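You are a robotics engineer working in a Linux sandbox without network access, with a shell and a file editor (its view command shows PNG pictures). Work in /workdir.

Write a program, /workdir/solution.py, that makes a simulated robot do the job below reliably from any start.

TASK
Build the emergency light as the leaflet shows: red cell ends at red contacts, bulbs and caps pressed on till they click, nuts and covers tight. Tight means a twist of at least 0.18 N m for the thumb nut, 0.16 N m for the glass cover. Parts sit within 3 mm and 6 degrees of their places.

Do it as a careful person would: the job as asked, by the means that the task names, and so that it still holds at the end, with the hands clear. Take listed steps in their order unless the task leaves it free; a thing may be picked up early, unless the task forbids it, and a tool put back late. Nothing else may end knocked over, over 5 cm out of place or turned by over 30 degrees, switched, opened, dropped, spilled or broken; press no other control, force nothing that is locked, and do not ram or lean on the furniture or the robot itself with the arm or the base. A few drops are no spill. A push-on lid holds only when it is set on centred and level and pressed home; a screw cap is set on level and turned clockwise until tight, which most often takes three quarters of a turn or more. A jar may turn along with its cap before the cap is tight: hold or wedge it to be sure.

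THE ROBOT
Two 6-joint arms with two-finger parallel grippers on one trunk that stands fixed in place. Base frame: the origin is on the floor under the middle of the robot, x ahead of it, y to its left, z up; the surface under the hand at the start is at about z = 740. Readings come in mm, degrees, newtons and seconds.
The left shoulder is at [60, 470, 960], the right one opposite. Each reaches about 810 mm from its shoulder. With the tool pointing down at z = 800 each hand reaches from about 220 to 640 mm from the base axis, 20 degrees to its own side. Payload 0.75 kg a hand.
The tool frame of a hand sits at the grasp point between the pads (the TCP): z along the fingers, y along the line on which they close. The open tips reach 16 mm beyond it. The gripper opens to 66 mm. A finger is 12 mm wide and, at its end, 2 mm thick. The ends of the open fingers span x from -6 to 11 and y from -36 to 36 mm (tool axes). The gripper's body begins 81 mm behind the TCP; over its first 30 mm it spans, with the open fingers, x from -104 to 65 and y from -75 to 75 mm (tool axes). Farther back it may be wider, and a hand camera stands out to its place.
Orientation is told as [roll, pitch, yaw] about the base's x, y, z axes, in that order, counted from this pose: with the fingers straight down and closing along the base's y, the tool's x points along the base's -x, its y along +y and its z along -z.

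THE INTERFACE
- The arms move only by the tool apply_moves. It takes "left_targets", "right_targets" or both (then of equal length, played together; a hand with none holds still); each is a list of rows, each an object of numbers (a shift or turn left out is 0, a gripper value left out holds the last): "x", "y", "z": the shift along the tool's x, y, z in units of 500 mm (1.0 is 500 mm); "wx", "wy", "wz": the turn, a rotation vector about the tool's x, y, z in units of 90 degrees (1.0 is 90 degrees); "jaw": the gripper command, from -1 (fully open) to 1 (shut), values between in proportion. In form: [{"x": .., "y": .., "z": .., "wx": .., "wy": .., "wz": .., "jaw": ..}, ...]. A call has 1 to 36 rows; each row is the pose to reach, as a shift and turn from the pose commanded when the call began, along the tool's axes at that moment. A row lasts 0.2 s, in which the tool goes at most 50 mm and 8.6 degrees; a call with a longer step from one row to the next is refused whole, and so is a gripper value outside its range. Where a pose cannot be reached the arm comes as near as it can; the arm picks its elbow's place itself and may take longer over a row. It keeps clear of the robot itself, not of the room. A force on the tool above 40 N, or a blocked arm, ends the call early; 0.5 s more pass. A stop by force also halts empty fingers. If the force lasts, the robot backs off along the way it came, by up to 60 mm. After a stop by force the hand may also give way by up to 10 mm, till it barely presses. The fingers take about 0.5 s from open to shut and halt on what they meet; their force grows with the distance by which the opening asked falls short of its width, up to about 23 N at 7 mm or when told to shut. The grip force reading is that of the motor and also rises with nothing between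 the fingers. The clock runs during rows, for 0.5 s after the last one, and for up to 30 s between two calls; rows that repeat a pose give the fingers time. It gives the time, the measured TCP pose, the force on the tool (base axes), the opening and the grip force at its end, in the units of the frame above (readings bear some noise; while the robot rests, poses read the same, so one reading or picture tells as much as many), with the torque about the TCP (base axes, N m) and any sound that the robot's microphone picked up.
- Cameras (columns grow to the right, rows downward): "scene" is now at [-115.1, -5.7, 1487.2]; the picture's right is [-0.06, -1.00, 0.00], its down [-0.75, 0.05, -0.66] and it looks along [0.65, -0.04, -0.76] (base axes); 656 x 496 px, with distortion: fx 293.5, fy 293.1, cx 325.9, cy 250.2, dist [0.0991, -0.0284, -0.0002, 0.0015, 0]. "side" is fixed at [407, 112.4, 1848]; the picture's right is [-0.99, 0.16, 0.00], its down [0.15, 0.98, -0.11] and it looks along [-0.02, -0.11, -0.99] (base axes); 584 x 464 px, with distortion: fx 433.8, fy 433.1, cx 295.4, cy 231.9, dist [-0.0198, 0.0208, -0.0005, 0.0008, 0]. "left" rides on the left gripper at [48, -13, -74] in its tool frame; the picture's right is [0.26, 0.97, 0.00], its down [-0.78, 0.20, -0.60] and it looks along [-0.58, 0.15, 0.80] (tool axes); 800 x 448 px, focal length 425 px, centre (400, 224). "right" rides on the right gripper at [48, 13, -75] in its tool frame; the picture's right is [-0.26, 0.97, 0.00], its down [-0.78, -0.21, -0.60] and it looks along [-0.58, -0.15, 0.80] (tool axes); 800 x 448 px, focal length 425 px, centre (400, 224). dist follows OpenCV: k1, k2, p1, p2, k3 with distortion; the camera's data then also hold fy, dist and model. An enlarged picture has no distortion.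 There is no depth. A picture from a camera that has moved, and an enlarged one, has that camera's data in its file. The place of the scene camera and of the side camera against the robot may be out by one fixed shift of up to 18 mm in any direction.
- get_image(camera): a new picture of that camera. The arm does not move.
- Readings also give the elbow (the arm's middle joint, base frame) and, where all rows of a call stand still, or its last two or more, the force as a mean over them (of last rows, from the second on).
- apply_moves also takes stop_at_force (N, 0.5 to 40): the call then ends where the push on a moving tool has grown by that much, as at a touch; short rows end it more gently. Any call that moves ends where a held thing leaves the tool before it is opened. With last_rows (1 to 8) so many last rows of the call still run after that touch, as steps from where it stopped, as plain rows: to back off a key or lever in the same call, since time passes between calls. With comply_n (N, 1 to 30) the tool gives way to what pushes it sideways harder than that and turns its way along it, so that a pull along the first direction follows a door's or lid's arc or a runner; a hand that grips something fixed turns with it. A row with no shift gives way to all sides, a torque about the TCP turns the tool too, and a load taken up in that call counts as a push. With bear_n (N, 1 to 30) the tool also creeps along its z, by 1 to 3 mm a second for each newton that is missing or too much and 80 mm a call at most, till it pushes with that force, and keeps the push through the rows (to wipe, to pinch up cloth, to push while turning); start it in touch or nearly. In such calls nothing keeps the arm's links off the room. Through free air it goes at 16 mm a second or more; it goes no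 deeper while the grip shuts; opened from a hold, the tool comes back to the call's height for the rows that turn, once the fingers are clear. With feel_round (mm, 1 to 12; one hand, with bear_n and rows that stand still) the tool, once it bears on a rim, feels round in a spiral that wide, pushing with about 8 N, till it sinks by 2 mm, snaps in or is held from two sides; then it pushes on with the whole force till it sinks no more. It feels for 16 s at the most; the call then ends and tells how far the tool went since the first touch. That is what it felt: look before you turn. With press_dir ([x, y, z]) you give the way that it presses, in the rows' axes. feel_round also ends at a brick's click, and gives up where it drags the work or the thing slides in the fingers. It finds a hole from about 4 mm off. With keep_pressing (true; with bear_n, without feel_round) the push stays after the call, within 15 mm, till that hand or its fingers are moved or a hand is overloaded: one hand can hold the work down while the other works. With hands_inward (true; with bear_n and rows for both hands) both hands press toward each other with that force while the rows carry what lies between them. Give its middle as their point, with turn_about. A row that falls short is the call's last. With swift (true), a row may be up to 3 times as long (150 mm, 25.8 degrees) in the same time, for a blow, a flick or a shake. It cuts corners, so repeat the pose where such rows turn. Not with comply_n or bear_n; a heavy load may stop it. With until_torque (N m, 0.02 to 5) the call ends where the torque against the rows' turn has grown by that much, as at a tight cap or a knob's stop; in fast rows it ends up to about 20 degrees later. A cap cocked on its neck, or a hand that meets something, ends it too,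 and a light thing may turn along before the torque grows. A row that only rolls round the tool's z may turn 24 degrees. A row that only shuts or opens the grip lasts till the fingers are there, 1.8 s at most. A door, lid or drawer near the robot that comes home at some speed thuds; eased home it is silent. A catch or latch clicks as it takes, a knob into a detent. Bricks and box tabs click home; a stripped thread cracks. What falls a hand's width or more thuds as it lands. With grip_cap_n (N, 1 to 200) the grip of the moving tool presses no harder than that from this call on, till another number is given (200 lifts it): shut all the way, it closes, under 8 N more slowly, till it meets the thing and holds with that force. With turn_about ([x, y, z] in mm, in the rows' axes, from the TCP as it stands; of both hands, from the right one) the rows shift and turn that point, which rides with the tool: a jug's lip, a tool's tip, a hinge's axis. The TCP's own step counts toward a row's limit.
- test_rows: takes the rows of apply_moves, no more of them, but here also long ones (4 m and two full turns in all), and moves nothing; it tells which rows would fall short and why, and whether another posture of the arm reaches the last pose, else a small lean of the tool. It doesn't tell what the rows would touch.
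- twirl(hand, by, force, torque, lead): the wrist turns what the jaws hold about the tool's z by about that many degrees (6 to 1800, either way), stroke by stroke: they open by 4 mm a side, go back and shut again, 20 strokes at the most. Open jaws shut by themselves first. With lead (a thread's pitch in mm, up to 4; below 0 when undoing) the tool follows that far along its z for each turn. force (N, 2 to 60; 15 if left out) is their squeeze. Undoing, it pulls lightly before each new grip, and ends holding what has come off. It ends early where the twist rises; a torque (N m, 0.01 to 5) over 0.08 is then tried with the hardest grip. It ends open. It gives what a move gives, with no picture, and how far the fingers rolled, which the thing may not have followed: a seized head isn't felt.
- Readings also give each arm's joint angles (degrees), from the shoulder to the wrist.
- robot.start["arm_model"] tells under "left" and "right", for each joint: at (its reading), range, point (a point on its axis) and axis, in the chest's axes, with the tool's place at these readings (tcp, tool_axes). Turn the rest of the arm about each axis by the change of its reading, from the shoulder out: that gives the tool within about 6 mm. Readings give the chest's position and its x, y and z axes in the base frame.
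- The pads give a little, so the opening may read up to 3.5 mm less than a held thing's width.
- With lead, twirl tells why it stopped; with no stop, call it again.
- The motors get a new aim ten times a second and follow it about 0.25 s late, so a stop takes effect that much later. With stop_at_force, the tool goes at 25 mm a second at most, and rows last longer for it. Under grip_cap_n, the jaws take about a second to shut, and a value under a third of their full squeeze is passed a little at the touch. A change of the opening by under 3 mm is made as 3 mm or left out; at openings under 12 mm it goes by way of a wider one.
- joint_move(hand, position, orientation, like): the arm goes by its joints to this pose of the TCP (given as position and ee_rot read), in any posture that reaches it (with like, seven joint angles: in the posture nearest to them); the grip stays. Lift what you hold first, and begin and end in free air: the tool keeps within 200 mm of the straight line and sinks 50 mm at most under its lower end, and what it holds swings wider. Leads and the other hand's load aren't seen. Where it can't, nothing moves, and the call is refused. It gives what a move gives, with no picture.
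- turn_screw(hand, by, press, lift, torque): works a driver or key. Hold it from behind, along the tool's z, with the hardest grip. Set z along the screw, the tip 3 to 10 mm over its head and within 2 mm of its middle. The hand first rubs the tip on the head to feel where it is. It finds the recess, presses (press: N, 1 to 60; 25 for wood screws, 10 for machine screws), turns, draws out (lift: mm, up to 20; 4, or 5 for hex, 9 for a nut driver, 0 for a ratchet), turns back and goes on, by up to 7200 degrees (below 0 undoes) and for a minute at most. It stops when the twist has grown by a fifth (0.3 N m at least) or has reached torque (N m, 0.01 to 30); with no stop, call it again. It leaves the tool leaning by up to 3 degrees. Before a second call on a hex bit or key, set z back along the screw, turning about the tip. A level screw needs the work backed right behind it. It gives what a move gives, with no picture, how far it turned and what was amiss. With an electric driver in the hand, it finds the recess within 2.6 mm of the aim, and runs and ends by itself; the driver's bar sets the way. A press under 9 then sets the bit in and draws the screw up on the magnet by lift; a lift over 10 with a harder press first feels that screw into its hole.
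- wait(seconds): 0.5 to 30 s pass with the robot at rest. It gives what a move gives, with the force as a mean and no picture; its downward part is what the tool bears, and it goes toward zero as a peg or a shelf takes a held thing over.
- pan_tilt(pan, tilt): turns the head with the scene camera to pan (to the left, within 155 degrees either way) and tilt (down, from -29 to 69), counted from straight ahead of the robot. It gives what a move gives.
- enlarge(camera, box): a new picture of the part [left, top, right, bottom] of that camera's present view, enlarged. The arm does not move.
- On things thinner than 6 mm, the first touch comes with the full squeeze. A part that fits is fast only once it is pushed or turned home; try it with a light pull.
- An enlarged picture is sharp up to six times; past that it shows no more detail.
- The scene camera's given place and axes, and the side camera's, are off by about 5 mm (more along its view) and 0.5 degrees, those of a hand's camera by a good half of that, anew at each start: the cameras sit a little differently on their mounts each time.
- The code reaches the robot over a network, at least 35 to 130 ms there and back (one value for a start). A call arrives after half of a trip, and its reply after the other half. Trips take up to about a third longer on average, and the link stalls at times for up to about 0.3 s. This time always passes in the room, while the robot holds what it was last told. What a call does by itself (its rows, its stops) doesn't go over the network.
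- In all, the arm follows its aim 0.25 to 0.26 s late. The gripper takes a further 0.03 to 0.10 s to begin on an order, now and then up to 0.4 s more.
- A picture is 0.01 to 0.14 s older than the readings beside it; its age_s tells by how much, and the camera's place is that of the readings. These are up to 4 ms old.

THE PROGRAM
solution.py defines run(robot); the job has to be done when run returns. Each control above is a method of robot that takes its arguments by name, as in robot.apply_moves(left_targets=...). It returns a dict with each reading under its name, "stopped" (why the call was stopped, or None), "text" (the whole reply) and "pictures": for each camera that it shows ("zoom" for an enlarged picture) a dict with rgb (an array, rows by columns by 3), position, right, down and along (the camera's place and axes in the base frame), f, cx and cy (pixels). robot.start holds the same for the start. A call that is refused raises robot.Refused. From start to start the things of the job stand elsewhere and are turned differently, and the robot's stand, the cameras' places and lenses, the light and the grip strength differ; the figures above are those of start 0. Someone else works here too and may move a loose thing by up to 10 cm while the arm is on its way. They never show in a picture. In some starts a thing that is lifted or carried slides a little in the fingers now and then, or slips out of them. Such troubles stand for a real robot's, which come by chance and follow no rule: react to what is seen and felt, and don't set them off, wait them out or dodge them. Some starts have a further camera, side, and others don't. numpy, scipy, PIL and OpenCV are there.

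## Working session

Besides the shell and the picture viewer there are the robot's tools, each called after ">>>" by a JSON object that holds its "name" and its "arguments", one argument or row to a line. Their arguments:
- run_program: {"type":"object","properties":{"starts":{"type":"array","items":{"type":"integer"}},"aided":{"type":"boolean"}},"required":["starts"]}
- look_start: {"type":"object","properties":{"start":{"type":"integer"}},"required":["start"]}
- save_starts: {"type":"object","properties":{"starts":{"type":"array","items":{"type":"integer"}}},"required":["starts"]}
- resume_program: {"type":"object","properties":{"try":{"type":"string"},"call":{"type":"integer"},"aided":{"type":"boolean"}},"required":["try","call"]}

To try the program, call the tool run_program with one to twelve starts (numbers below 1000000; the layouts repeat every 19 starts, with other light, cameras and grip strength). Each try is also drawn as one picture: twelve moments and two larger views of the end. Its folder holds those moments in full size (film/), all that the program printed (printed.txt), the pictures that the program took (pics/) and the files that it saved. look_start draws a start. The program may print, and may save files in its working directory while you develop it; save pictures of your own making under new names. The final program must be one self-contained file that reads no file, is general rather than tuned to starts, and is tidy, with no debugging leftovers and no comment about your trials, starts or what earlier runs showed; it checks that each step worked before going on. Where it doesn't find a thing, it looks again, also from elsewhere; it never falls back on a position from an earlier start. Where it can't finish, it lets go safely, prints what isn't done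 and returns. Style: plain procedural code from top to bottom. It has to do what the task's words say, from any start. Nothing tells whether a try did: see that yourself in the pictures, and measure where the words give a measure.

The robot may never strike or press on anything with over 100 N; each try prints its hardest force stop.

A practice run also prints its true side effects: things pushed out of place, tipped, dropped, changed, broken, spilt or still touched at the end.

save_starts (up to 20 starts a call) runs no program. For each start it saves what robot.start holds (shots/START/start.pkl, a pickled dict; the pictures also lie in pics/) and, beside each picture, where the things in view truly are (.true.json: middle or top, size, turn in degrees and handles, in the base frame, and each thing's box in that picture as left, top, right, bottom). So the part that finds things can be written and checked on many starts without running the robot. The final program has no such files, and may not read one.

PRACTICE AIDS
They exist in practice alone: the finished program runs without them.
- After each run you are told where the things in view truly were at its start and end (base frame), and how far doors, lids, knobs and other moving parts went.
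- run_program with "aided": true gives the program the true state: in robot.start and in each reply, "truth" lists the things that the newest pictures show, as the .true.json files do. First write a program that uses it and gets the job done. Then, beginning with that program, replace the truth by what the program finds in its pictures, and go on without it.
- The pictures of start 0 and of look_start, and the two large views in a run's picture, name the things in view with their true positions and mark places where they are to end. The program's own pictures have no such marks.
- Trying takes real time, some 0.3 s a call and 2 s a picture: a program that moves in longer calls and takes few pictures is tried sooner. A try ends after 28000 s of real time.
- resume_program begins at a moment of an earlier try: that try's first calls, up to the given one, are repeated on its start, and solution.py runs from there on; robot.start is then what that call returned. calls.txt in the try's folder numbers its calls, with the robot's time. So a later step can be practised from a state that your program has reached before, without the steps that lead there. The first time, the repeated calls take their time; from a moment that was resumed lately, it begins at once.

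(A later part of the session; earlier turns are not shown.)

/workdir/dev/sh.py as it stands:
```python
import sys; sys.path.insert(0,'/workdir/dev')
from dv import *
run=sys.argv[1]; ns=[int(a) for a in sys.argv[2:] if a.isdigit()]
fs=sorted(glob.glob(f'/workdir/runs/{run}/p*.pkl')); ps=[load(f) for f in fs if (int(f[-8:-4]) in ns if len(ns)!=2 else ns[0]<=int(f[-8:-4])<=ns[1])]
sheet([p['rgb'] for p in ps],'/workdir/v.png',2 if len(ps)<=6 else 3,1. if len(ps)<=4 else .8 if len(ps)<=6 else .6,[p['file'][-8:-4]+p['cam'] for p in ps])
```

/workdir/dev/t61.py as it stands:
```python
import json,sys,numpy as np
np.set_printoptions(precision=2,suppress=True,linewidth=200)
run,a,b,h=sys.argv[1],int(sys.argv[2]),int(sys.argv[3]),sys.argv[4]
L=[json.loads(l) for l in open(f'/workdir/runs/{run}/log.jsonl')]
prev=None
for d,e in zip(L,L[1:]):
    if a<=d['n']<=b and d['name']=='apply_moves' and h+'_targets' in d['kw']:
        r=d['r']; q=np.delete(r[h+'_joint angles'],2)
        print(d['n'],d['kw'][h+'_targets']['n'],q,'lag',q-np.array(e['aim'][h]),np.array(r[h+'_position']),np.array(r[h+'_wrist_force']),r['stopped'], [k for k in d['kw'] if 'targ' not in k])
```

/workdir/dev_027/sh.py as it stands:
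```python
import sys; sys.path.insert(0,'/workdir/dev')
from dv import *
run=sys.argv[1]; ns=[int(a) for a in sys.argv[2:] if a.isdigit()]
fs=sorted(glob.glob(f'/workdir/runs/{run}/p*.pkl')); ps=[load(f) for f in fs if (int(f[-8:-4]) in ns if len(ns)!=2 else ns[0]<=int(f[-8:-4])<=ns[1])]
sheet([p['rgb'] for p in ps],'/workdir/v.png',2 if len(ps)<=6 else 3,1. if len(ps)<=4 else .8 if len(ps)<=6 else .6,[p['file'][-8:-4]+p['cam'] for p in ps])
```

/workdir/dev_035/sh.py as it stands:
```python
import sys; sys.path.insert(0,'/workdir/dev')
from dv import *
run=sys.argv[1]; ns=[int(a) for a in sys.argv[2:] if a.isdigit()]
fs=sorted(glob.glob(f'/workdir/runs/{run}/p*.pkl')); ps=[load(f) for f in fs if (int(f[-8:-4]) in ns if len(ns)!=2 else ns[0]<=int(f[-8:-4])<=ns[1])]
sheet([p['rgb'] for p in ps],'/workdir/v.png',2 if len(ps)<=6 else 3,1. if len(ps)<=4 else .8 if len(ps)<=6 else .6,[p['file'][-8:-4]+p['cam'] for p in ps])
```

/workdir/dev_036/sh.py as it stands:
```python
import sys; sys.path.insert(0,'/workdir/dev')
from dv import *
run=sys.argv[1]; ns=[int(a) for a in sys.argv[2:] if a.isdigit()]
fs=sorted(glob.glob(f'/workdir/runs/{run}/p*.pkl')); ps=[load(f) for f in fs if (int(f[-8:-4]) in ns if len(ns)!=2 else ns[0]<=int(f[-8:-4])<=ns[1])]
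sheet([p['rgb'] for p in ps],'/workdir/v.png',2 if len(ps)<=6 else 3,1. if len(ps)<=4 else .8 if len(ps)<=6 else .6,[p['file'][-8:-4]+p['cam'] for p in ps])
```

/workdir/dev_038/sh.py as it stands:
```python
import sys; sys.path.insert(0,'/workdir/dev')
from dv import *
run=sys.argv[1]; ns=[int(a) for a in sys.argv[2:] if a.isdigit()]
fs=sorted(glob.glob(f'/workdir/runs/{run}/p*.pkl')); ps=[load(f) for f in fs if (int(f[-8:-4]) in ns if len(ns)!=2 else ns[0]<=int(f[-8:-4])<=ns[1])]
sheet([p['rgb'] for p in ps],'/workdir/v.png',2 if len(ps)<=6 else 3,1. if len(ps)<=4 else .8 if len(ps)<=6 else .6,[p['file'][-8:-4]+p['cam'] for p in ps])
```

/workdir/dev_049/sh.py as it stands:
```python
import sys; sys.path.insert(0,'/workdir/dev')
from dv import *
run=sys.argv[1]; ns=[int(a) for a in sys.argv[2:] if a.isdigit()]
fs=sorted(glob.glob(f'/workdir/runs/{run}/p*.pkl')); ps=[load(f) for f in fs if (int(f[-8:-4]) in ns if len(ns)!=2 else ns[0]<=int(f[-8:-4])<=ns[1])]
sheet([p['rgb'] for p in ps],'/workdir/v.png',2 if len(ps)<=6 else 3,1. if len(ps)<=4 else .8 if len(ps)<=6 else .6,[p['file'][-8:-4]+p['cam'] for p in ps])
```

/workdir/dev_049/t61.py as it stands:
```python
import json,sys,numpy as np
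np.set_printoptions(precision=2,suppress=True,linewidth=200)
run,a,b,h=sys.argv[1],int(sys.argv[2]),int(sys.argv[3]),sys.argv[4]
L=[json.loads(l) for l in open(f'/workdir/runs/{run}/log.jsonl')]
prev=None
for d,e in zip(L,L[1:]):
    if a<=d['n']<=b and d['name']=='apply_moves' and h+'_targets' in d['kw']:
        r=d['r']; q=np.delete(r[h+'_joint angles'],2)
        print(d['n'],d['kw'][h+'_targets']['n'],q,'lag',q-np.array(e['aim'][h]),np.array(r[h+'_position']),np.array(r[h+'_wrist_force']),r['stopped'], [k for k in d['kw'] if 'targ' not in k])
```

```bash
cd /workdir; cat dev/p9*.py
```

```text
# ---------------------------------------------------------------- the job

def install(plan):
    """Brings the held thing to its seat, screws it on if it has a thread, and lets go."""
    hand, thing, name = plan['hand'], plan['thing'], plan['thing']['kind']
    seat = inverse(seat_pose(np.eye(4))) @ plan['goal']
    set_in(hand, seat)
    thing.update(seat=seat, thread=HEIGHTS[name][2], snug=False, fast=name not in TIGHT)
    if name in TIGHT:
        screw_on(hand, thing)
    release(hand)
    thing['pose'] = seat_pose(seat)
    if name in LEEWAY:
        check_seat(hand, thing, hand_view(hand))


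def secure(thing):
    """Makes a thing fast that has been set in, and makes sure of its seat."""
    name = thing['kind']
    if name in LEEWAY:
        hand, T = plan_touch(thing, 50)
        pose = check_seat(hand, thing, hover(hand, T, name, 50))
        if not thing['sure']:
            unseat(thing, pose, 'does not sit in its place')
    elif name in POCKETS:
        height = gauge(thing)
        if not -2 < height < 2.2:
            unseat(thing, shifted(thing['pose'], max(height, 0) * UP), 'does not stand in its pocket')
    elif not thing['fast']:
        plan = cheapest(plan_carry(hand, thing, alike(name, thing['pose']), True) for hand in HANDS)
        if plan['cost'] == np.inf:
            raise Trouble(f'no hand reaches the {name}')
        if grasp(dict(plan, pick=shifted(plan['pick'], thing['thread'] * UP))):
            screw_on(plan['hand'], thing)
            release(plan['hand'])
            thing['pose'] = seat_pose(thing['seat'])
    thing['sure'] = thing['fast']


def choose(name):
    """The next move for a kind of thing: a slide of the housing, or a move to a seat or to a spot on the way there."""
    astray = bool(loose(name)[0].get('astray'))
    if slant(loose(name)[0]['pose']) > 9:
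        return plan_righting(loose(name)[0])
    plan = plan_shift(name) if world['slides'].count(name) < 2 and not astray else dict(cost=np.inf)
    if plan['cost'] < np.inf:
        world['slides'].append(name)
        return plan
    goals = [T for seat in free_seats(name) for T in alike(name, seat_pose(seat))]
    plan = cheapest(plan_carry(hand, thing, goals, name in PITCH) for hand in HANDS for thing in loose(name))
    plan['cost'] += 8 * astray
    if plan['cost'] > 7 and not plan.get('thing', {}).get('relayed'):
        return cheapest([plan, plan_relay(name, goals)])
    return plan


def muster(name):
    """Makes sure that all things of a kind are found. One that has fitted the survey badly may be toppled, and gets a closer look."""
    for thing in loose(name):
        if name in TOPPLING and thing['score'] < 0.8 and not thing.get('examined'):
            forget(thing)
            examine(name, thing['pose'][:3, 3] + 20 * UP)
    while len(things_of(name)) < KINDS[name]['count']:
        search(name)


def advance(name):
    muster(name)
    plan = choose(name)
    if plan['cost'] == np.inf:
        plan = plan_room(name)
    if plan['cost'] == np.inf:
        raise Trouble(f'the hands find no way to bring a {name} to its place')
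    hand = plan['hand']
    note('=====', name, hand, 'shift' if 'shift' in plan else 'relay' if 'relay' in plan else '', plan['cost'], np.degrees(np.arccos(-plan['grip'][2, 2])), plan['thing']['pose'][:2, 3], plan['goal'][:2, 3], joints_for(hand, plan['goal'] @ plan['grip']))
    if name == 'front plate' and not ('shift' in plan or 'relay' in plan or plan['thing'].get('astray')):
        check_work(hand, hover(hand, plan['goal'] @ plan['grip'], name, 50))
        plan['goal'] = seat_pose(seats(name)[0])
    if 'shift' in plan:
        shift_work(plan)
    elif grasp(plan):
        lift_off(hand)
        if 'relay' in plan:
            set_down(hand, plan['goal'])
            if slant(plan['goal']) < 9:
                plan['thing'].update(relayed=True, astray=False)
        else:
            install(plan)


def free_hands():
    """Puts back what a hand still holds and lifts the hands clear."""
    for hand in HANDS:
        arm, thing = arms[hand], arms[hand]['held']
        if thing and 'seat' not in thing and holding(hand):
            rise(hand)
            set_down(hand, arm['origin'])
        elif thing:
            seated_still = 'seat' in thing and (opening(hand) > arm['plan']['width'] - 14 or thing is support())
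            release(hand)
            if seated_still:
                move_work(levelled(support()['pose'], TABLE_Z + support()['seat'][2, 3]))
            else:
                forget(thing)
        elif tool(hand)[2, 3] < 880:
            rise(hand)


def unsure(name):
    return [thing for thing in things_of(name) if 'seat' in thing and not thing.get('sure')]


def complete(name):
    """Fills all seats of one kind; after a setback it frees the hands, looks the table over and tries again."""
    setbacks, trouble = 0, None
    for _ in range(40):
        try:
            if trouble:
                free_hands()
                survey()
                trouble = None
            if unsure(name):
                secure(unsure(name)[0])
            elif free_seats(name):
                advance(name)
            else:
                return
        except Trouble as error:
            setbacks, trouble = setbacks + 1, error
            world['failed'] += [tool(hand) for hand in HANDS]
            note('TROUBLE', trouble)
            if setbacks > 7:
                raise
            print(f'Trying again: {trouble}.')
    raise Trouble(f'the {name} keeps getting away')


def withdraw():
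    """Lets go of everything and moves the hands clear."""
    for _ in range(4):
        try:
            free_hands()
            for hand in HANDS:
                park(hand)
            return
        except Trouble as trouble:
            print(f'Withdrawing: {trouble}.')


def run(robot):
    wake(robot)
    try:
        get_bearings()
        for name in ORDER:
            if name in ('cell', 'thumb nut'):
                survey()
            complete(name)
        print('The emergency light is built.')
    except Trouble as trouble:
        missing = [name for name in ORDER if free_seats(name) or unsure(name)]
        print(f"Stopped: {trouble}. Not done: {', '.join(missing)}.")
    withdraw()
```

```bash
cd /workdir; n=$(grep -n "CHECKPOINT green" runs/050_start81/notes.txt | cut -d: -f1); tail -n +$n runs/050_start81/notes.txt | cut -c1-230 | head -70; grep "TROUBLE" runs/050_start81/notes.txt | head
```

```text
508 t914 CHECKPOINT green
508 t914 ===== green cap right shift 5.14 24.00 [392.3 29.3] [372.3 -10.7] [63.2 43.0 76.7 -24.6 48.9 73.7]
510 t917 work 0.93 [0.2 -0.2 0.4 0.1 0.1 -0.2]
515 t924 closed 23.80 24 [-0.8 0.4 -0.5 -0.2 -0.0 -0.1] 32.60
516 t925 tow [-20.2 -40.0 0.0] 5.00 [14.1 29.9 -9.6] [0.4 0.1 0.1 -0.3] False
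517 t926 tow [-14.5 -31.4 -0.0] 4.54 [13.3 28.8 -10.8] [0.3 0.1 0.1 -0.1] False
518 t927 tow [-9.4 -23.3 -0.0] 4.23 [12.5 28.0 -9.5] [0.4 0.3 -0.1 -0.0] False
519 t928 tow [-5.3 -15.5 -0.0] 4.06 [13.1 27.1 -10.2] [0.3 0.3 0.0 0.2] False
519 t928 towed [0.8 7.6 0.7 0.3 0.2 -0.1]
523 t933 work 0.84 [0.2 0.3 0.2 0.1 0.2 -0.1]
523 t933 ===== green cap right  2.70 8.00 [370.9 -172.8] [389.4 -2.1] [55.1 47.1 61.8 1.5 60.8 5.6]
523 t933 route 3 7.84
527 t938 hover green cap 0.90 [-1.9 -0.3 -0.0 0.0 0.0 0.0]
529 t942 STOP [45.1 30.4 108.1 -1.5 32.0 12.8] [44.7 32.3 108.2 -1.4 29.5 15.5] [-1.0 -1.3 4.4]
531 t944 ground 6.72 [-15.2 -15.6 24.8]
536 t951 closed 12.50 15.60 [-0.2 2.2 0.8 0.3 -0.3 0.1] 33.40
537 t953 TROUBLE something has slipped out of the right hand
544 t962 survey work 0.53
544 t962 refound 0.88 [3.9 -0.1 -0.2 -0.2 0.1 2.4]
544 t962 survey ((glaver [372.0 -376.0] 0.97) (bululb [354.0 -226.0] 0.94) (glaver [567.0 -236.0] 0.94) (bululb [335.0 -301.0] 0.94) (reftor [263.0 -340.0] 0.88) (redcap [259.0 -247.0] 0.88) (reftor [491.0 -327.0] 0.83) (grecap [3
544 t962 ===== green cap right  2.80 8.00 [382.6 -165.5] [393.3 -1.4] [55.4 48.1 60.0 -0.6 62.2 19.3]
544 t962 route 1 13.42
546 t972 hover green cap 0.58 [-1.9 -1.7 0.0 0.0 0.0 -0.0]
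548 t976 ground -0.12 [-14.4 -13.0 15.4]
552 t981 closed 15.20 15.60 [-1.0 -0.0 0.1 0.0 0.1 -0.1] 33.10
554 t982 in hand 0.42 [-7.6 -0.0 1.3 0.0 -9.0 -0.0] 15.20 92 0.00 0
554 t982 route 3 11.04
558 t990 in hand 0.20 [-0.8 -0.1 -0.6 -0.0 0.1 0.0] 15.20 1 0.00 0
558 t990 work 0.86 [-0.3 -0.9 -0.1 0.1 0.3 -0.4]
561 t992 in hand 0.50 [-0.2 0.1 0.0 0.0 0.0 -0.0] 15.20 1 0.00 0
561 t992 work 0.80 [0.0 0.1 -0.2 0.0 -0.0 0.0]
562 t994 in 0 [-0.3 0.5 11.2 -0.1 0.0 0.1] [1.6 2.6 4.3 0.7 -0.4 -0.1] [2.3 4.7 8.1]
565 t997 in hand 0.41 [-0.7 -0.1 -0.7 -0.0 0.1 0.0] 15.20 1 0.00 0
565 t997 work 0.81 [-0.2 -0.3 -0.3 -0.1 0.0 0.0]
568 t1001 in 1 [-0.8 0.3 9.9 0.1 0.1 0.1] [1.7 3.0 4.6 0.5 -0.7 -0.3] [-6.0 -9.6 9.3]
571 t1004 in hand 0.65 [-1.3 -0.2 -0.5 -0.0 0.0 0.0] 15.20 1 0.00 0
571 t1004 work 0.79 [0.3 0.2 0.7 0.1 -0.0 0.0]
574 t1008 in 2 [-1.5 -1.5 8.5 0.1 0.1 0.3] [0.1 0.0 5.4 0.6 -0.4 -0.1] [-9.4 -13.2 6.2]
577 t1011 in hand 0.37 [0.2 -0.0 -0.1 -0.0 0.0 0.0] 15.20 1 0.00 0
577 t1011 work 0.83 [-0.3 -0.4 -0.6 -0.1 -0.0 -0.0]
580 t1015 in 3 [2.9 -0.5 8.8 -0.2 -0.1 -0.4] [4.3 1.5 4.8 0.5 -0.4 -0.0] [4.2 4.7 11.8]
583 t1019 in hand 0.42 [0.1 0.0 0.1 0.0 -0.0 -0.0] 15.20 1 0.00 0
583 t1019 work 0.79 [0.1 0.6 0.3 0.1 0.0 0.0]
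586 t1023 in 4 [-1.8 1.5 10.5 0.1 -0.2 0.0] [-1.9 0.8 5.7 0.5 -0.4 0.1] [-8.0 -11.7 10.4]
589 t1026 in hand 0.42 [0.1 -0.0 0.1 -0.0 -0.0 0.0] 15.20 1 0.00 0
589 t1026 work 0.80 [0.0 0.0 -0.0 -0.0 -0.0 -0.0]
592 t1030 in 5 [0.1 -2.2 6.4 -0.2 0.2 0.1] [1.0 -1.2 5.4 0.2 -0.1 -0.4] [-5.3 -7.3 12.3]
595 t1033 in hand 0.48 [-0.0 -0.0 0.3 -0.0 -0.1 0.0] 15.20 1 0.00 0
595 t1033 work 0.82 [0.1 -0.2 -0.1 -0.0 -0.1 0.0]
598 t1037 in 6 [-0.1 0.8 6.3 -0.3 -0.1 0.1] [0.6 1.9 5.5 0.3 -0.5 0.1] [-7.7 -12.0 9.6]
601 t1040 in hand 0.40 [0.2 -0.2 -0.0 -0.0 -0.0 0.0] 15.20 1 0.00 0
601 t1040 work 0.81 [0.0 0.1 0.0 0.0 0.1 0.1]
604 t1044 in 7 [-0.8 -0.2 9.5 0.1 -0.2 -0.0] [-0.4 1.4 5.5 0.7 -0.2 -0.2] [3.4 3.7 14.1]
607 t1047 in hand 0.35 [0.2 -0.2 0.1 -0.0 -0.0 0.0] 15.20 1 0.00 0
607 t1047 work 0.79 [0.1 -0.1 -0.0 -0.0 -0.1 -0.1]
610 t1051 in 8 [2.8 0.7 9.0 0.1 -0.1 0.2] [3.0 1.2 4.9 0.5 -0.2 -0.2] [-5.9 -8.0 9.5]
613 t1055 in hand 0.00 [0.0 0.0 0.0 0.0 0.0 0.0] 15.20 1 0.00 0
613 t1055 work 0.82 [-0.1 0.2 -0.0 0.1 0.1 0.1]
616 t1058 in 9 [-3.1 1.5 8.2 -0.2 0.3 0.1] [-2.1 2.9 5.5 0.1 -0.3 0.1] [-2.7 -5.2 12.6]
619 t1062 in hand 0.43 [0.1 -0.2 -0.0 -0.0 -0.0 0.0] 15.20 1 0.00 0
619 t1062 work 0.79 [0.1 -0.0 0.1 -0.0 -0.0 -0.0]
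621 t1064 in 10 [0.3 -1.5 9.3 0.2 0.3 0.1] [0.7 -2.6 5.8 -0.0 -0.3 0.1] [-1.6 -3.7 11.3]
624 t1068 in hand 0.76 [0.2 -0.3 -0.2 -0.0 0.0 0.0] 15.20 1 0.00 0
624 t1068 work 0.84 [-0.1 -0.3 -0.2 0.0 -0.0 0.0]
627 t1072 in 11 [0.2 0.3 6.2 -0.3 0.3 0.1] [1.9 2.3 5.5 0.4 0.1 0.3] [-2.1 -1.6 8.4]
629 t1075 TROUBLE the green cap does not go into its place
630 t1076 route 3 12.29
634 t1081 in hand 0.50 [-4.3 0.0 -0.8 0.0 -27.0 0.0] 15.20 92 0.61 1
636 t1087 down [-0.9 0.3 -0.1 0.3 -0.2 -0.0]
643 t1096 survey work 0.87
396 t713 TROUBLE the thumb nut has turned in the fingers
537 t953 TROUBLE something has slipped out of the right hand
629 t1075 TROUBLE the green cap does not go into its place
686 t1211 TROUBLE the green cap is not where it was
719 t1298 TROUBLE the hands find no way to bring a green cap to its place
724 t1335 TROUBLE the hands find no way to bring a green cap to its place
727 t1335 TROUBLE the hands find no way to bring a green cap to its place
730 t1335 TROUBLE the hands find no way to bring a green cap to its place
733 t1335 TROUBLE the hands find no way to bring a green cap to its place
```

```bash
cd /workdir; export OMP_NUM_THREADS=1; awk '$1>=643 && $1<=727' runs/050_start81/notes.txt | cut -c1-200; ls runs/050_start81/p05[2-5]*.pkl | tr '\n' ' '; python dev/sh.py 050_start81 523 527 546 554
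```

```text
643 t1096 survey work 0.87
643 t1096 survey ((glaver [372.0 -376.0] 0.97) (bululb [335.0 -301.0] 0.94) (glaver [567.0 -236.0] 0.93) (bululb [354.0 -226.0] 0.92) (redcap [259.0 -247.0] 0.88) (reftor [263.0 -340.0] 0.83) (reftor 
651 t1120 rounds (6.76 0.44) (6.48 0.42)
651 t1120 examined green cap [380.4 -162.7 760.0] 0.44 [373.3 -157.8 744.5] 70.61
651 t1120 ===== green cap right shift 2.54 16.00 [377.0 -3.9] [357.0 16.1] [63.2 47.6 65.6 -13.2 56.9 63.6]
653 t1153 work 0.89 [-0.1 0.4 0.5 -0.1 -0.1 -0.1]
657 t1158 closed 23.80 24 [0.9 -0.7 1.8 -0.0 0.0 0.2] 32.90
658 t1160 tow [-19.9 19.8 0.0] 5.00 [-6.5 -30.8 3.5] [0.1 -0.5 -0.3 -0.1] False
659 t1161 tow [-19.8 18.6 -0.0] 6.37 [-5.6 -33.5 5.1] [0.1 -0.7 -0.3 -0.2] False
660 t1162 tow [-19.8 18.4 -0.0] 7.87 [-2.9 -30.5 2.9] [0.2 -0.2 -0.6 0.1] False
661 t1163 tow [-17.2 11.5 -0.0] 8.00 [-0.3 -33.5 3.1] [0.1 -0.6 -0.4 -0.1] False
662 t1164 tow [-17.1 11.1 -0.0] 9.50 [9.5 1.2 -7.5] [0.5 0.2 -0.4 4.3] False
662 t1164 towed [-22.0 15.5 1.0 0.2 -0.4 4.5]
666 t1171 work 0.84 [0.5 -0.8 0.4 0.1 0.2 -0.1]
666 t1171 ===== green cap right relay 6.14 48.00 [373.3 -157.8] [450.0 -240.0] [47.2 55.3 73.2 -36.7 81.6 136.1]
666 t1171 route 2 15.61
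669 t1185 hover green cap 0.61 [-1.3 -0.8 0.0 -0.0 0.0 2.1]
673 t1190 closed 14.40 15.60 [0.2 0.8 -1.2 0.0 -0.1 0.2] 32.90
675 t1191 in hand 0.81 [-2.5 -0.0 1.6 0.0 9.1 -0.0] 14.40 32 0.00 0
675 t1191 route 2 2.48
678 t1197 in hand 0.76 [1.1 -0.3 -2.4 -0.1 17.7 0.1] 14.40 48 0.69 7
680 t1201 down [4.2 -1.5 25.3 2.6 -0.9 -0.6]
683 t1205 ===== green cap right  2.70 8.00 [454.2 -241.5] [351.4 33.3] [60.8 49.6 56.8 -0.6 63.8 20.6]
683 t1205 route 2 10.99
686 t1211 hover green cap 0.13 [12.7 -20.4 0.0 -0.0 0.0 -0.0]
686 t1211 TROUBLE the green cap is not where it was
691 t1217 survey work 0.93
691 t1217 survey ((glaver [372.0 -376.0] 0.97) (glaver [567.0 -236.0] 0.96) (bululb [354.0 -226.0] 0.94) (bululb [335.0 -301.0] 0.92) (redcap [259.0 -247.0] 0.88) (grecap [468.0 -268.0] 0.74) (reftor 
699 t1239 rounds (6.98 0.40) (6.99 0.40)
699 t1239 examined green cap [467.8 -267.7 760.0] 0.40 [462.0 -268.6 755.0] 157.28
699 t1239 ===== green cap right shift 2.43 16.00 [335.5 30.8] [345.5 -39.2] [61.2 37.0 86.0 -14.3 46.0 60.3]
701 t1274 work 0.89 [-0.1 0.2 -0.2 0.0 0.0 0.1]
706 t1281 closed 23.80 24 [0.3 0.6 -0.6 -0.0 0.3 -0.1] 32.90
707 t1282 tow [10.2 -70.0 0.0] 5.00 [7.1 29.5 -10.2] [0.2 0.0 0.0 0.4] False
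708 t1283 tow [12.5 -61.4 -0.0] 4.82 [8.4 31.0 -11.0] [0.2 -0.1 -0.1 -0.0] False
709 t1284 tow [12.5 -52.4 -0.0] 4.63 [7.3 30.3 -11.4] [0.4 -0.0 0.1 -0.1] False
710 t1286 tow [13.2 -44.3 -0.0] 4.60 [6.3 29.0 -10.0] [0.4 -0.1 0.1 0.1] False
711 t1287 tow [14.0 -38.2 -0.0] 4.97 [4.6 28.9 -10.8] [0.4 -0.0 0.1 0.0] False
712 t1288 tow [14.3 -33.1 -0.0] 5.54 [4.5 27.7 -10.0] [0.5 0.1 0.0 0.0] False
713 t1289 tow [14.0 -27.9 -0.0] 6.11 [2.6 26.8 -9.7] [0.6 0.0 0.1 0.0] False
714 t1290 tow [12.7 -20.5 -0.0] 6.21 [3.1 26.5 -11.0] [0.4 -0.1 0.3 -0.1] False
715 t1291 tow [11.2 -13.4 -0.0] 6.34 [1.7 28.1 -8.3] [0.5 0.1 0.1 0.0] False
715 t1291 towed [-10.2 10.3 0.3 -0.3 0.2 -0.1]
719 t1298 work 0.86 [0.5 -0.9 -0.1 0.1 0.2 -0.1]
719 t1298 TROUBLE the hands find no way to bring a green cap to its place
724 t1335 survey work 0.92
724 t1335 survey ((grecap [462.0 -269.0] 0.40) (glaver [372.0 -376.0] 0.97) (glaver [567.0 -236.0] 0.96) (bululb [354.0 -226.0] 0.94) (bululb [335.0 -301.0] 0.89) (redcap [259.0 -247.0] 0.88) (reftor 
724 t1335 TROUBLE the hands find no way to bring a green cap to its place
727 t1335 survey work 0.91
727 t1335 survey ((grecap [462.0 -269.0] 0.40) (glaver [372.0 -376.0] 0.97) (glaver [567.0 -236.0] 0.96) (bululb [354.0 -226.0] 0.94) (bululb [335.0 -301.0] 0.91) (redcap [259.0 -247.0] 0.88) (reftor 
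727 t1335 TROUBLE the hands find no way to bring a green cap to its place
runs/050_start81/p0523.pkl runs/050_start81/p0527.pkl runs/050_start81/p0542.pkl runs/050_start81/p0543.pkl runs/050_start81/p0544.pkl runs/050_start81/p0546.pkl runs/050_start81/p0554.pkl runs/050_start81/p0558.pkl 
```

View /workdir/v.png

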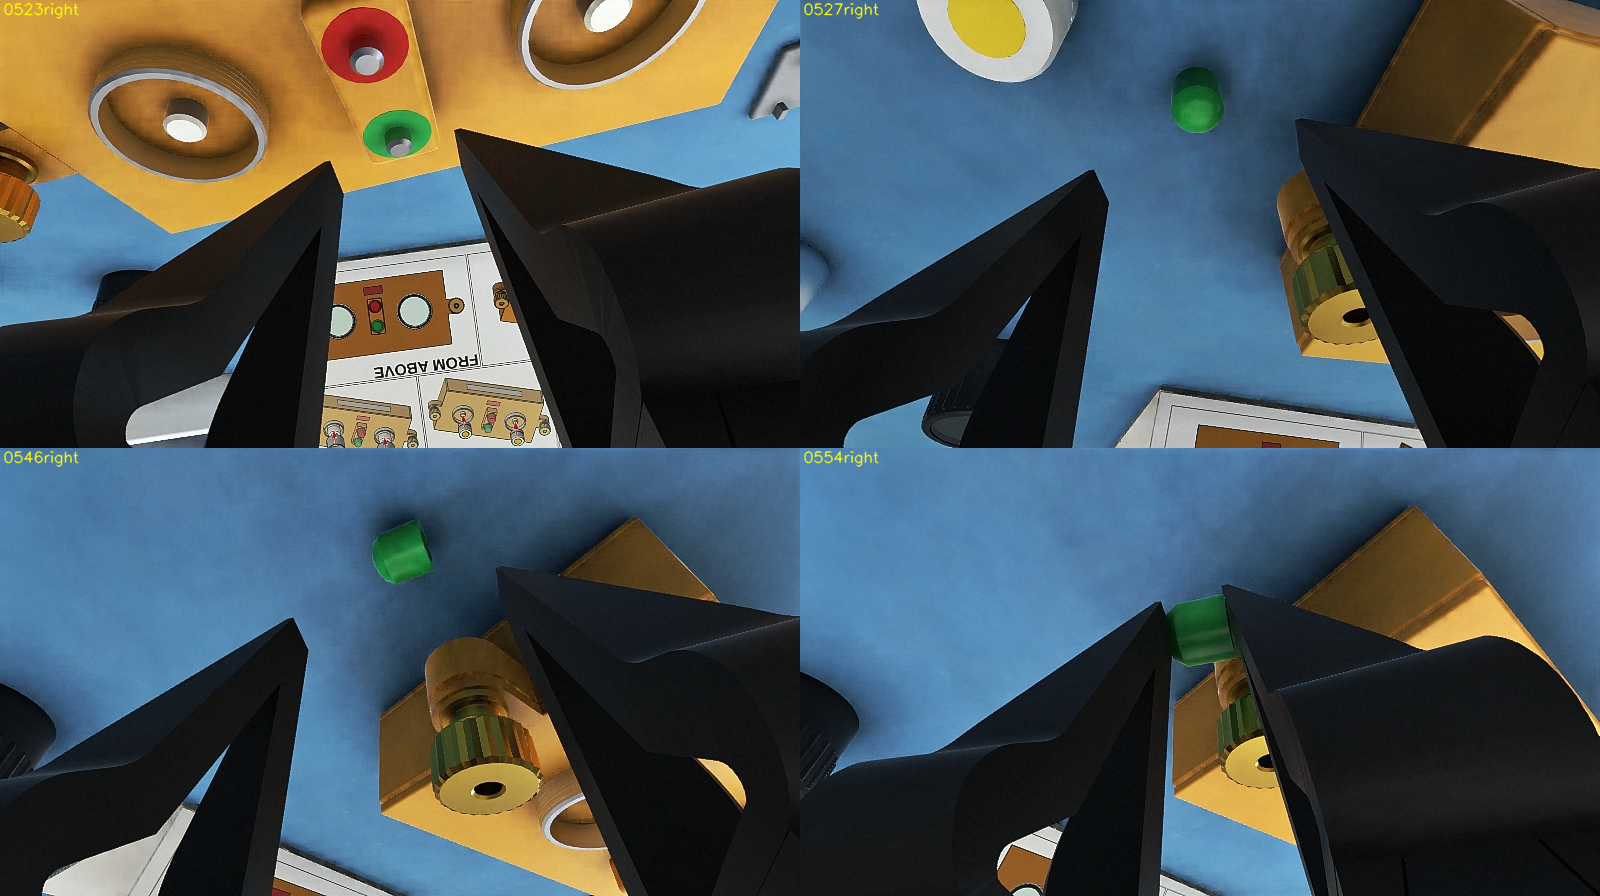

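```bash
cd /workdir; export OMP_NUM_THREADS=1; cat dev/p5*.py | sed -n 1,125p; cat runs/0{37,38,49,50}_*/notes.txt | awk '$3=="ground"{print $4}' | sort -n | tr '\n' ' '; echo; for k in "green cap" "red cap" "thumb nut" "bulb" "glass cover" "reflector" cell; do echo $k; cat runs/0{37,49,50}_*/notes.txt | grep "hover $k" | sed "s/.*hover $k //" | awk '{print $1}' | sort -n | head -14 | tr '\n' ' '; echo; done
```

```text
# ---------------------------------------------------------------- room to move

def things_of(name):
    return [thing for thing in world['things'] if thing['kind'] == name]


def loose(name):
    """The things of a kind that may be taken next: one that has missed its seat goes first."""
    things = [thing for thing in things_of(name) if 'seat' not in thing]
    return [thing for thing in things if thing.get('astray')] or things


def spare_parts():
    """The small things that are still to be built in."""
    return [thing for thing in world['things'] if 'seat' not in thing and thing['kind'] != 'front plate']


def built():
    """The housing and all that sits in it."""
    return [thing for thing in world['things'] if 'seat' in thing]


def map_room(plan):
    """Notes the heights of what stands on the table besides the things of the job: low racks, the sloping leaflet and steep boxes."""
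    taken = cv2.dilate(covered(plan, world['things']).astype(np.uint8), np.ones((15, 15))) > 0
    other = cv2.morphologyEx((~bare_table(plan) & ~taken).astype(np.uint8), cv2.MORPH_OPEN, np.ones((5, 5)))
    stand = covered(plan, [world['stand']])
    tall = cv2.morphologyEx(other * ~stand, cv2.MORPH_OPEN, np.ones((75, 75)))
    tall[:, :max(int(project(plan, (500, 0, TABLE_Z))[0]), 0)] = 0
    tall = cv2.dilate(tall, np.ones((17, 17)))
    _, labels, sizes, _ = cv2.connectedComponentsWithStats(tall)
    slopes = cv2.dilate(np.where(sizes[:, cv2.CC_STAT_HEIGHT] > 300, 1.4, 6.0)[labels] * tall, np.ones((101, 1)))
    world['room'] = dict(plan=plan, low=np.where(stand, 12.0, 1.5) * other, high=np.minimum(slopes.cumsum(1), 300),
                         tall=tall > 0, bare=(other + tall == 0) & ~taken, table=bare_table(plan))


def pixels_at(plan, points):
    """The rows and columns of a plan view that show the points."""
    pixels = np.clip(project(plan, points).round().astype(int), 0, np.array(plan['seen'].shape[::-1]) - 1)
    return tuple(pixels.T[::-1])


def room_height(points):
    """How high the room is built up under the points; a tall thing counts where the scene camera has it in line with the point."""
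    room = world['room']
    under = pixels_at(room['plan'], points * (1, 1, 0) + TABLE_Z * UP)
    heights = np.maximum(room['low'][under], room['high'][under] * room['tall'][pixels_at(room['plan'], points)])
    return np.where(points[:, 0] < PLATFORM_X + 4, PLATFORM_Z, TABLE_Z + heights)


def distance_to(solids, T, points):
    """About how far the nearest of the points is from the solids."""
    local = carry(inverse(T), points)[:, None]
    dx, dy, z = np.abs(local[..., 0] - solids[:, 1]), np.abs(local[..., 1] - solids[:, 2]), local[..., 2]
    radius, a, b = np.hypot(dx, dy), solids[:, 5], solids[:, 6]
    flat = np.where(solids[:, 0], np.maximum(radius - a, np.where(b > 0, b - radius, -99)), np.maximum(dx - a, dy - b))
    return np.maximum(flat, np.maximum(solids[:, 3] - z, z - solids[:, 4])).min()


def clearance(points, ignore=()):
    """How far the points stay from everything on the table, up to 30 mm."""
    least = min((points[:, 2] - room_height(points)).min(), 30)
    for thing in world['things']:
        if not any(thing is other for other in ignore):
            offset = points - thing['pose'][:3, 3]
            near = (np.hypot(offset[:, 0], offset[:, 1]) < reach_of(thing) + 30) & (offset[:, 2] < KINDS[thing['kind']]['height'] + 50)
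            if near.any():
                least = min(least, distance_to(*body(thing), points[near]))
    return least


# Points on the two fingers when they are shut, in the tool frame, and the way that each of them opens.
FINGER_SKIN, OPENING_WAY = np.array([[((-3.4 - 0.19 * b) * (1 - u) + (8.5 + 0.25 * b) * u, s * v * (2 + 0.35 * b), 16 - b), (0, s, 0)]
                                     for b in (0, 4, 9, 14, 20, 27, 35, 45, 57, 71) for u in (0, 0.5, 1) for v in (0, 1) for s in (-1, 1)]).swapaxes(0, 1)
# The rail of the fingers, the camera, the block behind the hand and the wrist.
BODY_SKIN = np.array([(x, y, z) for xs, ys, zs in (((-22, 22), np.linspace(-76, 76, 9), (-64, -92)), ((38, 52, 66), (-27, 0, 27), (-70, -97)),
                                                   ((-55, -82, -110), (-28, 0, 28), (-101, -140)), ((-38, 38), (-38, 38), (-130, -190)))
                      for x in xs for y in ys for z in zs], float)


def finger_skin(gap):
    return FINGER_SKIN + OPENING_WAY * gap / 2


def hand_clearance(T, gap, ignore=()):
    """The room round the fingers; the body of the hand has to have 6 mm more."""
    return min(clearance(carry(T, finger_skin(gap)), ignore), clearance(carry(T, BODY_SKIN)) - 6)


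def way_clearance(hand, poses):
    """The least room that the hand and what it holds have on the way through the poses."""
    stops = [joints(hand)] + [joints_for(hand, T) for T in poses]
    held, least = arms[hand]['held'], 30
    for first, last in zip(stops, stops[1:]):
        count = rows_needed(hand, first, last, 25) + 1
        for i in range(1, count + 1):
            T = true_pose(hand, first + (last - first) * i / count)
            least = min(least, hand_clearance(T, opening(hand), [held]))
            if held:
                least = min(least, clearance(carry(T @ arms[hand]['grip'], foot_of(held)), [held]))
    return least


def foot_of(thing):
    """Points round the foot of a thing, in its own frame."""
    kind = KINDS[thing['kind']]
    a, b = kind['half']
    if not kind['fold']:
        return np.array([(a * np.cos(t), a * np.sin(t), 0) for t in np.linspace(0, 2 * np.pi, 13)] + [(0, 0, 0)])
    points = np.array([(x, y, 0) for x in np.linspace(-a, a, int(a / 5) + 2) for y in np.linspace(-b, b, int(b / 5) + 2)])
    return points[(np.abs(points[:, 0]) < 118) | (np.abs(points[:, 1]) < 15)]


def within_reach(hand, T):
    """The pose, or the nearest one towards the shoulder that the hand can reach."""
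    inward = (SHOULDER[hand] - T[:3, 3]) * (1, 1, 0)
    poses = (shifted(T, inward / np.linalg.norm(inward) * step) for step in range(0, 200, 5))
    return next((pose for pose in poses if reachable(hand, pose)), T)


def go(hand, T, gap=None):
    """Brings the hand through free air to a pose: directly, or else higher and nearer to the robot."""
    start = tool(hand)
-1.91 -0.92 -0.90 -0.79 -0.75 -0.68 -0.57 -0.56 -0.54 -0.54 -0.52 -0.51 -0.50 -0.47 -0.43 -0.36 -0.32 -0.29 -0.28 -0.19 -0.12 -0.11 -0.10 0.04 0.06 0.12 0.14 0.22 0.28 0.30 0.30 0.31 0.33 0.41 0.41 0.42 0.42 0.54 0.55 0.56 0.57 0.57 0.70 0.70 0.71 0.78 1.03 1.03 1.04 1.04 1.27 1.33 1.45 1.46 1.51 1.52 1.67 1.70 1.86 1.94 2.09 2.26 2.31 2.39 2.43 2.74 3.14 3.50 3.50 6.72 
green cap
0.13 0.58 0.61 0.79 0.81 0.83 0.83 0.83 0.83 0.85 0.85 0.85 0.85 0.86 
red cap
0.87 0.87 0.88 0.88 0.88 0.89 0.89 0.89 0.90 0.91 0.91 0.92 0.93 0.93 
thumb nut
0.00 0.00 0.00 0.10 0.66 0.69 0.70 0.72 0.73 0.73 0.74 0.75 0.76 0.77 
bulb
0.78 0.80 0.81 0.81 0.81 0.81 0.81 0.82 0.82 0.82 0.82 0.82 0.82 0.82 
glass cover
0.12 0.69 0.76 0.76 0.79 0.79 0.79 0.83 0.83 0.83 0.83 0.83 0.84 0.84 
reflector
0.76 0.77 0.78 0.78 0.78 0.78 0.78 0.79 0.79 0.80 0.80 0.80 0.80 0.80 
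cell
0.00 0.00 0.00 0.73 0.79 0.80 0.80 0.80 0.81 0.81 0.81 0.83 0.83 0.85 
```

```bash
cd /workdir; export OMP_NUM_THREADS=1; python dev/t61.py 050_start81 527 537 right | cut -c1-220; grep -n "cap" dev/p3*.py
```

```text
528 2 [ 44.6  28.2 108.5  -0.5  33.3  14.5] lag [-0.09  0.22  0.7  -0.06  0.11 -0.15] [ 370.3 -165.3  781.2] [-5.3 -5.9  4.9] None []
529 7 [ 45.1  30.4 108.1  -1.5  32.   12.8] lag [-0.04  0.03 -0.01 -0.03 -0.   -0.01] [ 368.7 -163.6  767.2] [-1.  -1.3  4.4] stopped in row 7 (right hand): the force on the tool passed its limit at 43 N (the readings ar
530 2 [ 45.1  30.3 108.2  -1.   32.   12.7] lag [ 0.11  0.17  0.05  0.37  0.2  -0.26] [ 368.3 -163.6  767.1] [1.8 0.2 1.2] None []
531 3 [ 45.1  30.3 108.8  -0.9  30.2  13.2] lag [ 0.59 -1.75  0.65  0.42  0.83 -2.49] [ 369.4 -162.4  765.8] [-15.2 -15.6  24.8] None []
532 8 [ 45.   30.2 108.8  -0.7  30.4  13. ] lag [-0.04  0.81  0.34  0.2   0.16 -0.2 ] [ 368.6 -162.7  766.3] [ 1.5  0.7 -0.3] None []
533 2 [ 45.2  30.1 108.3  -1.1  32.   14.9] lag [ 0.12  1.51  0.63  0.08 -0.17 -0.16] [ 367.4 -163.4  768. ] [ -5.3  -3.9 -11.5] None []
534 2 [ 45.1  30.1 108.2  -1.   32.   14.9] lag [ 0.19  1.59  0.65  0.07  0.19 -0.19] [ 368.7 -163.2  768.8] [ -5.5  -1.7 -10. ] None []
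535 2 [ 44.9  30.  108.2  -1.3  31.4  15.5] lag [ 0.15  1.5   0.68  0.04  0.12 -0.12] [ 371.7 -162.6  770. ] [ -2.5   1.8 -10.5] None []
536 3 [ 44.9  29.7 108.1  -1.6  31.2  16. ] lag [ 0.15  1.2   0.58 -0.26 -0.08  0.38] [ 373.8 -161.5  773. ] [-3.4  1.4 -0.5] None []
537 4 [ 43.5  25.3 107.2  -1.4  34.9  16.6] lag [ 0.01  0.03  0.   -0.03  0.   -0.02] [ 386.1 -164.4  808.5] [-1.6 -1.5 -1.1] stopped in row 3 (right hand): the held thing left the tool; the commanded pose is now the mea
53:    'green cap': part([tube(GREEN, 0, 0, z0, z1, radius) for z0, z1, radius in
55:    'red cap': part([tube(RED, 0, 0, 0, 11.8, 9.5), tube(RED, 0, 0, 11.8, 14.8, 7.5)], (9.5, 9.5), 15, [RED], 1, 0),
```

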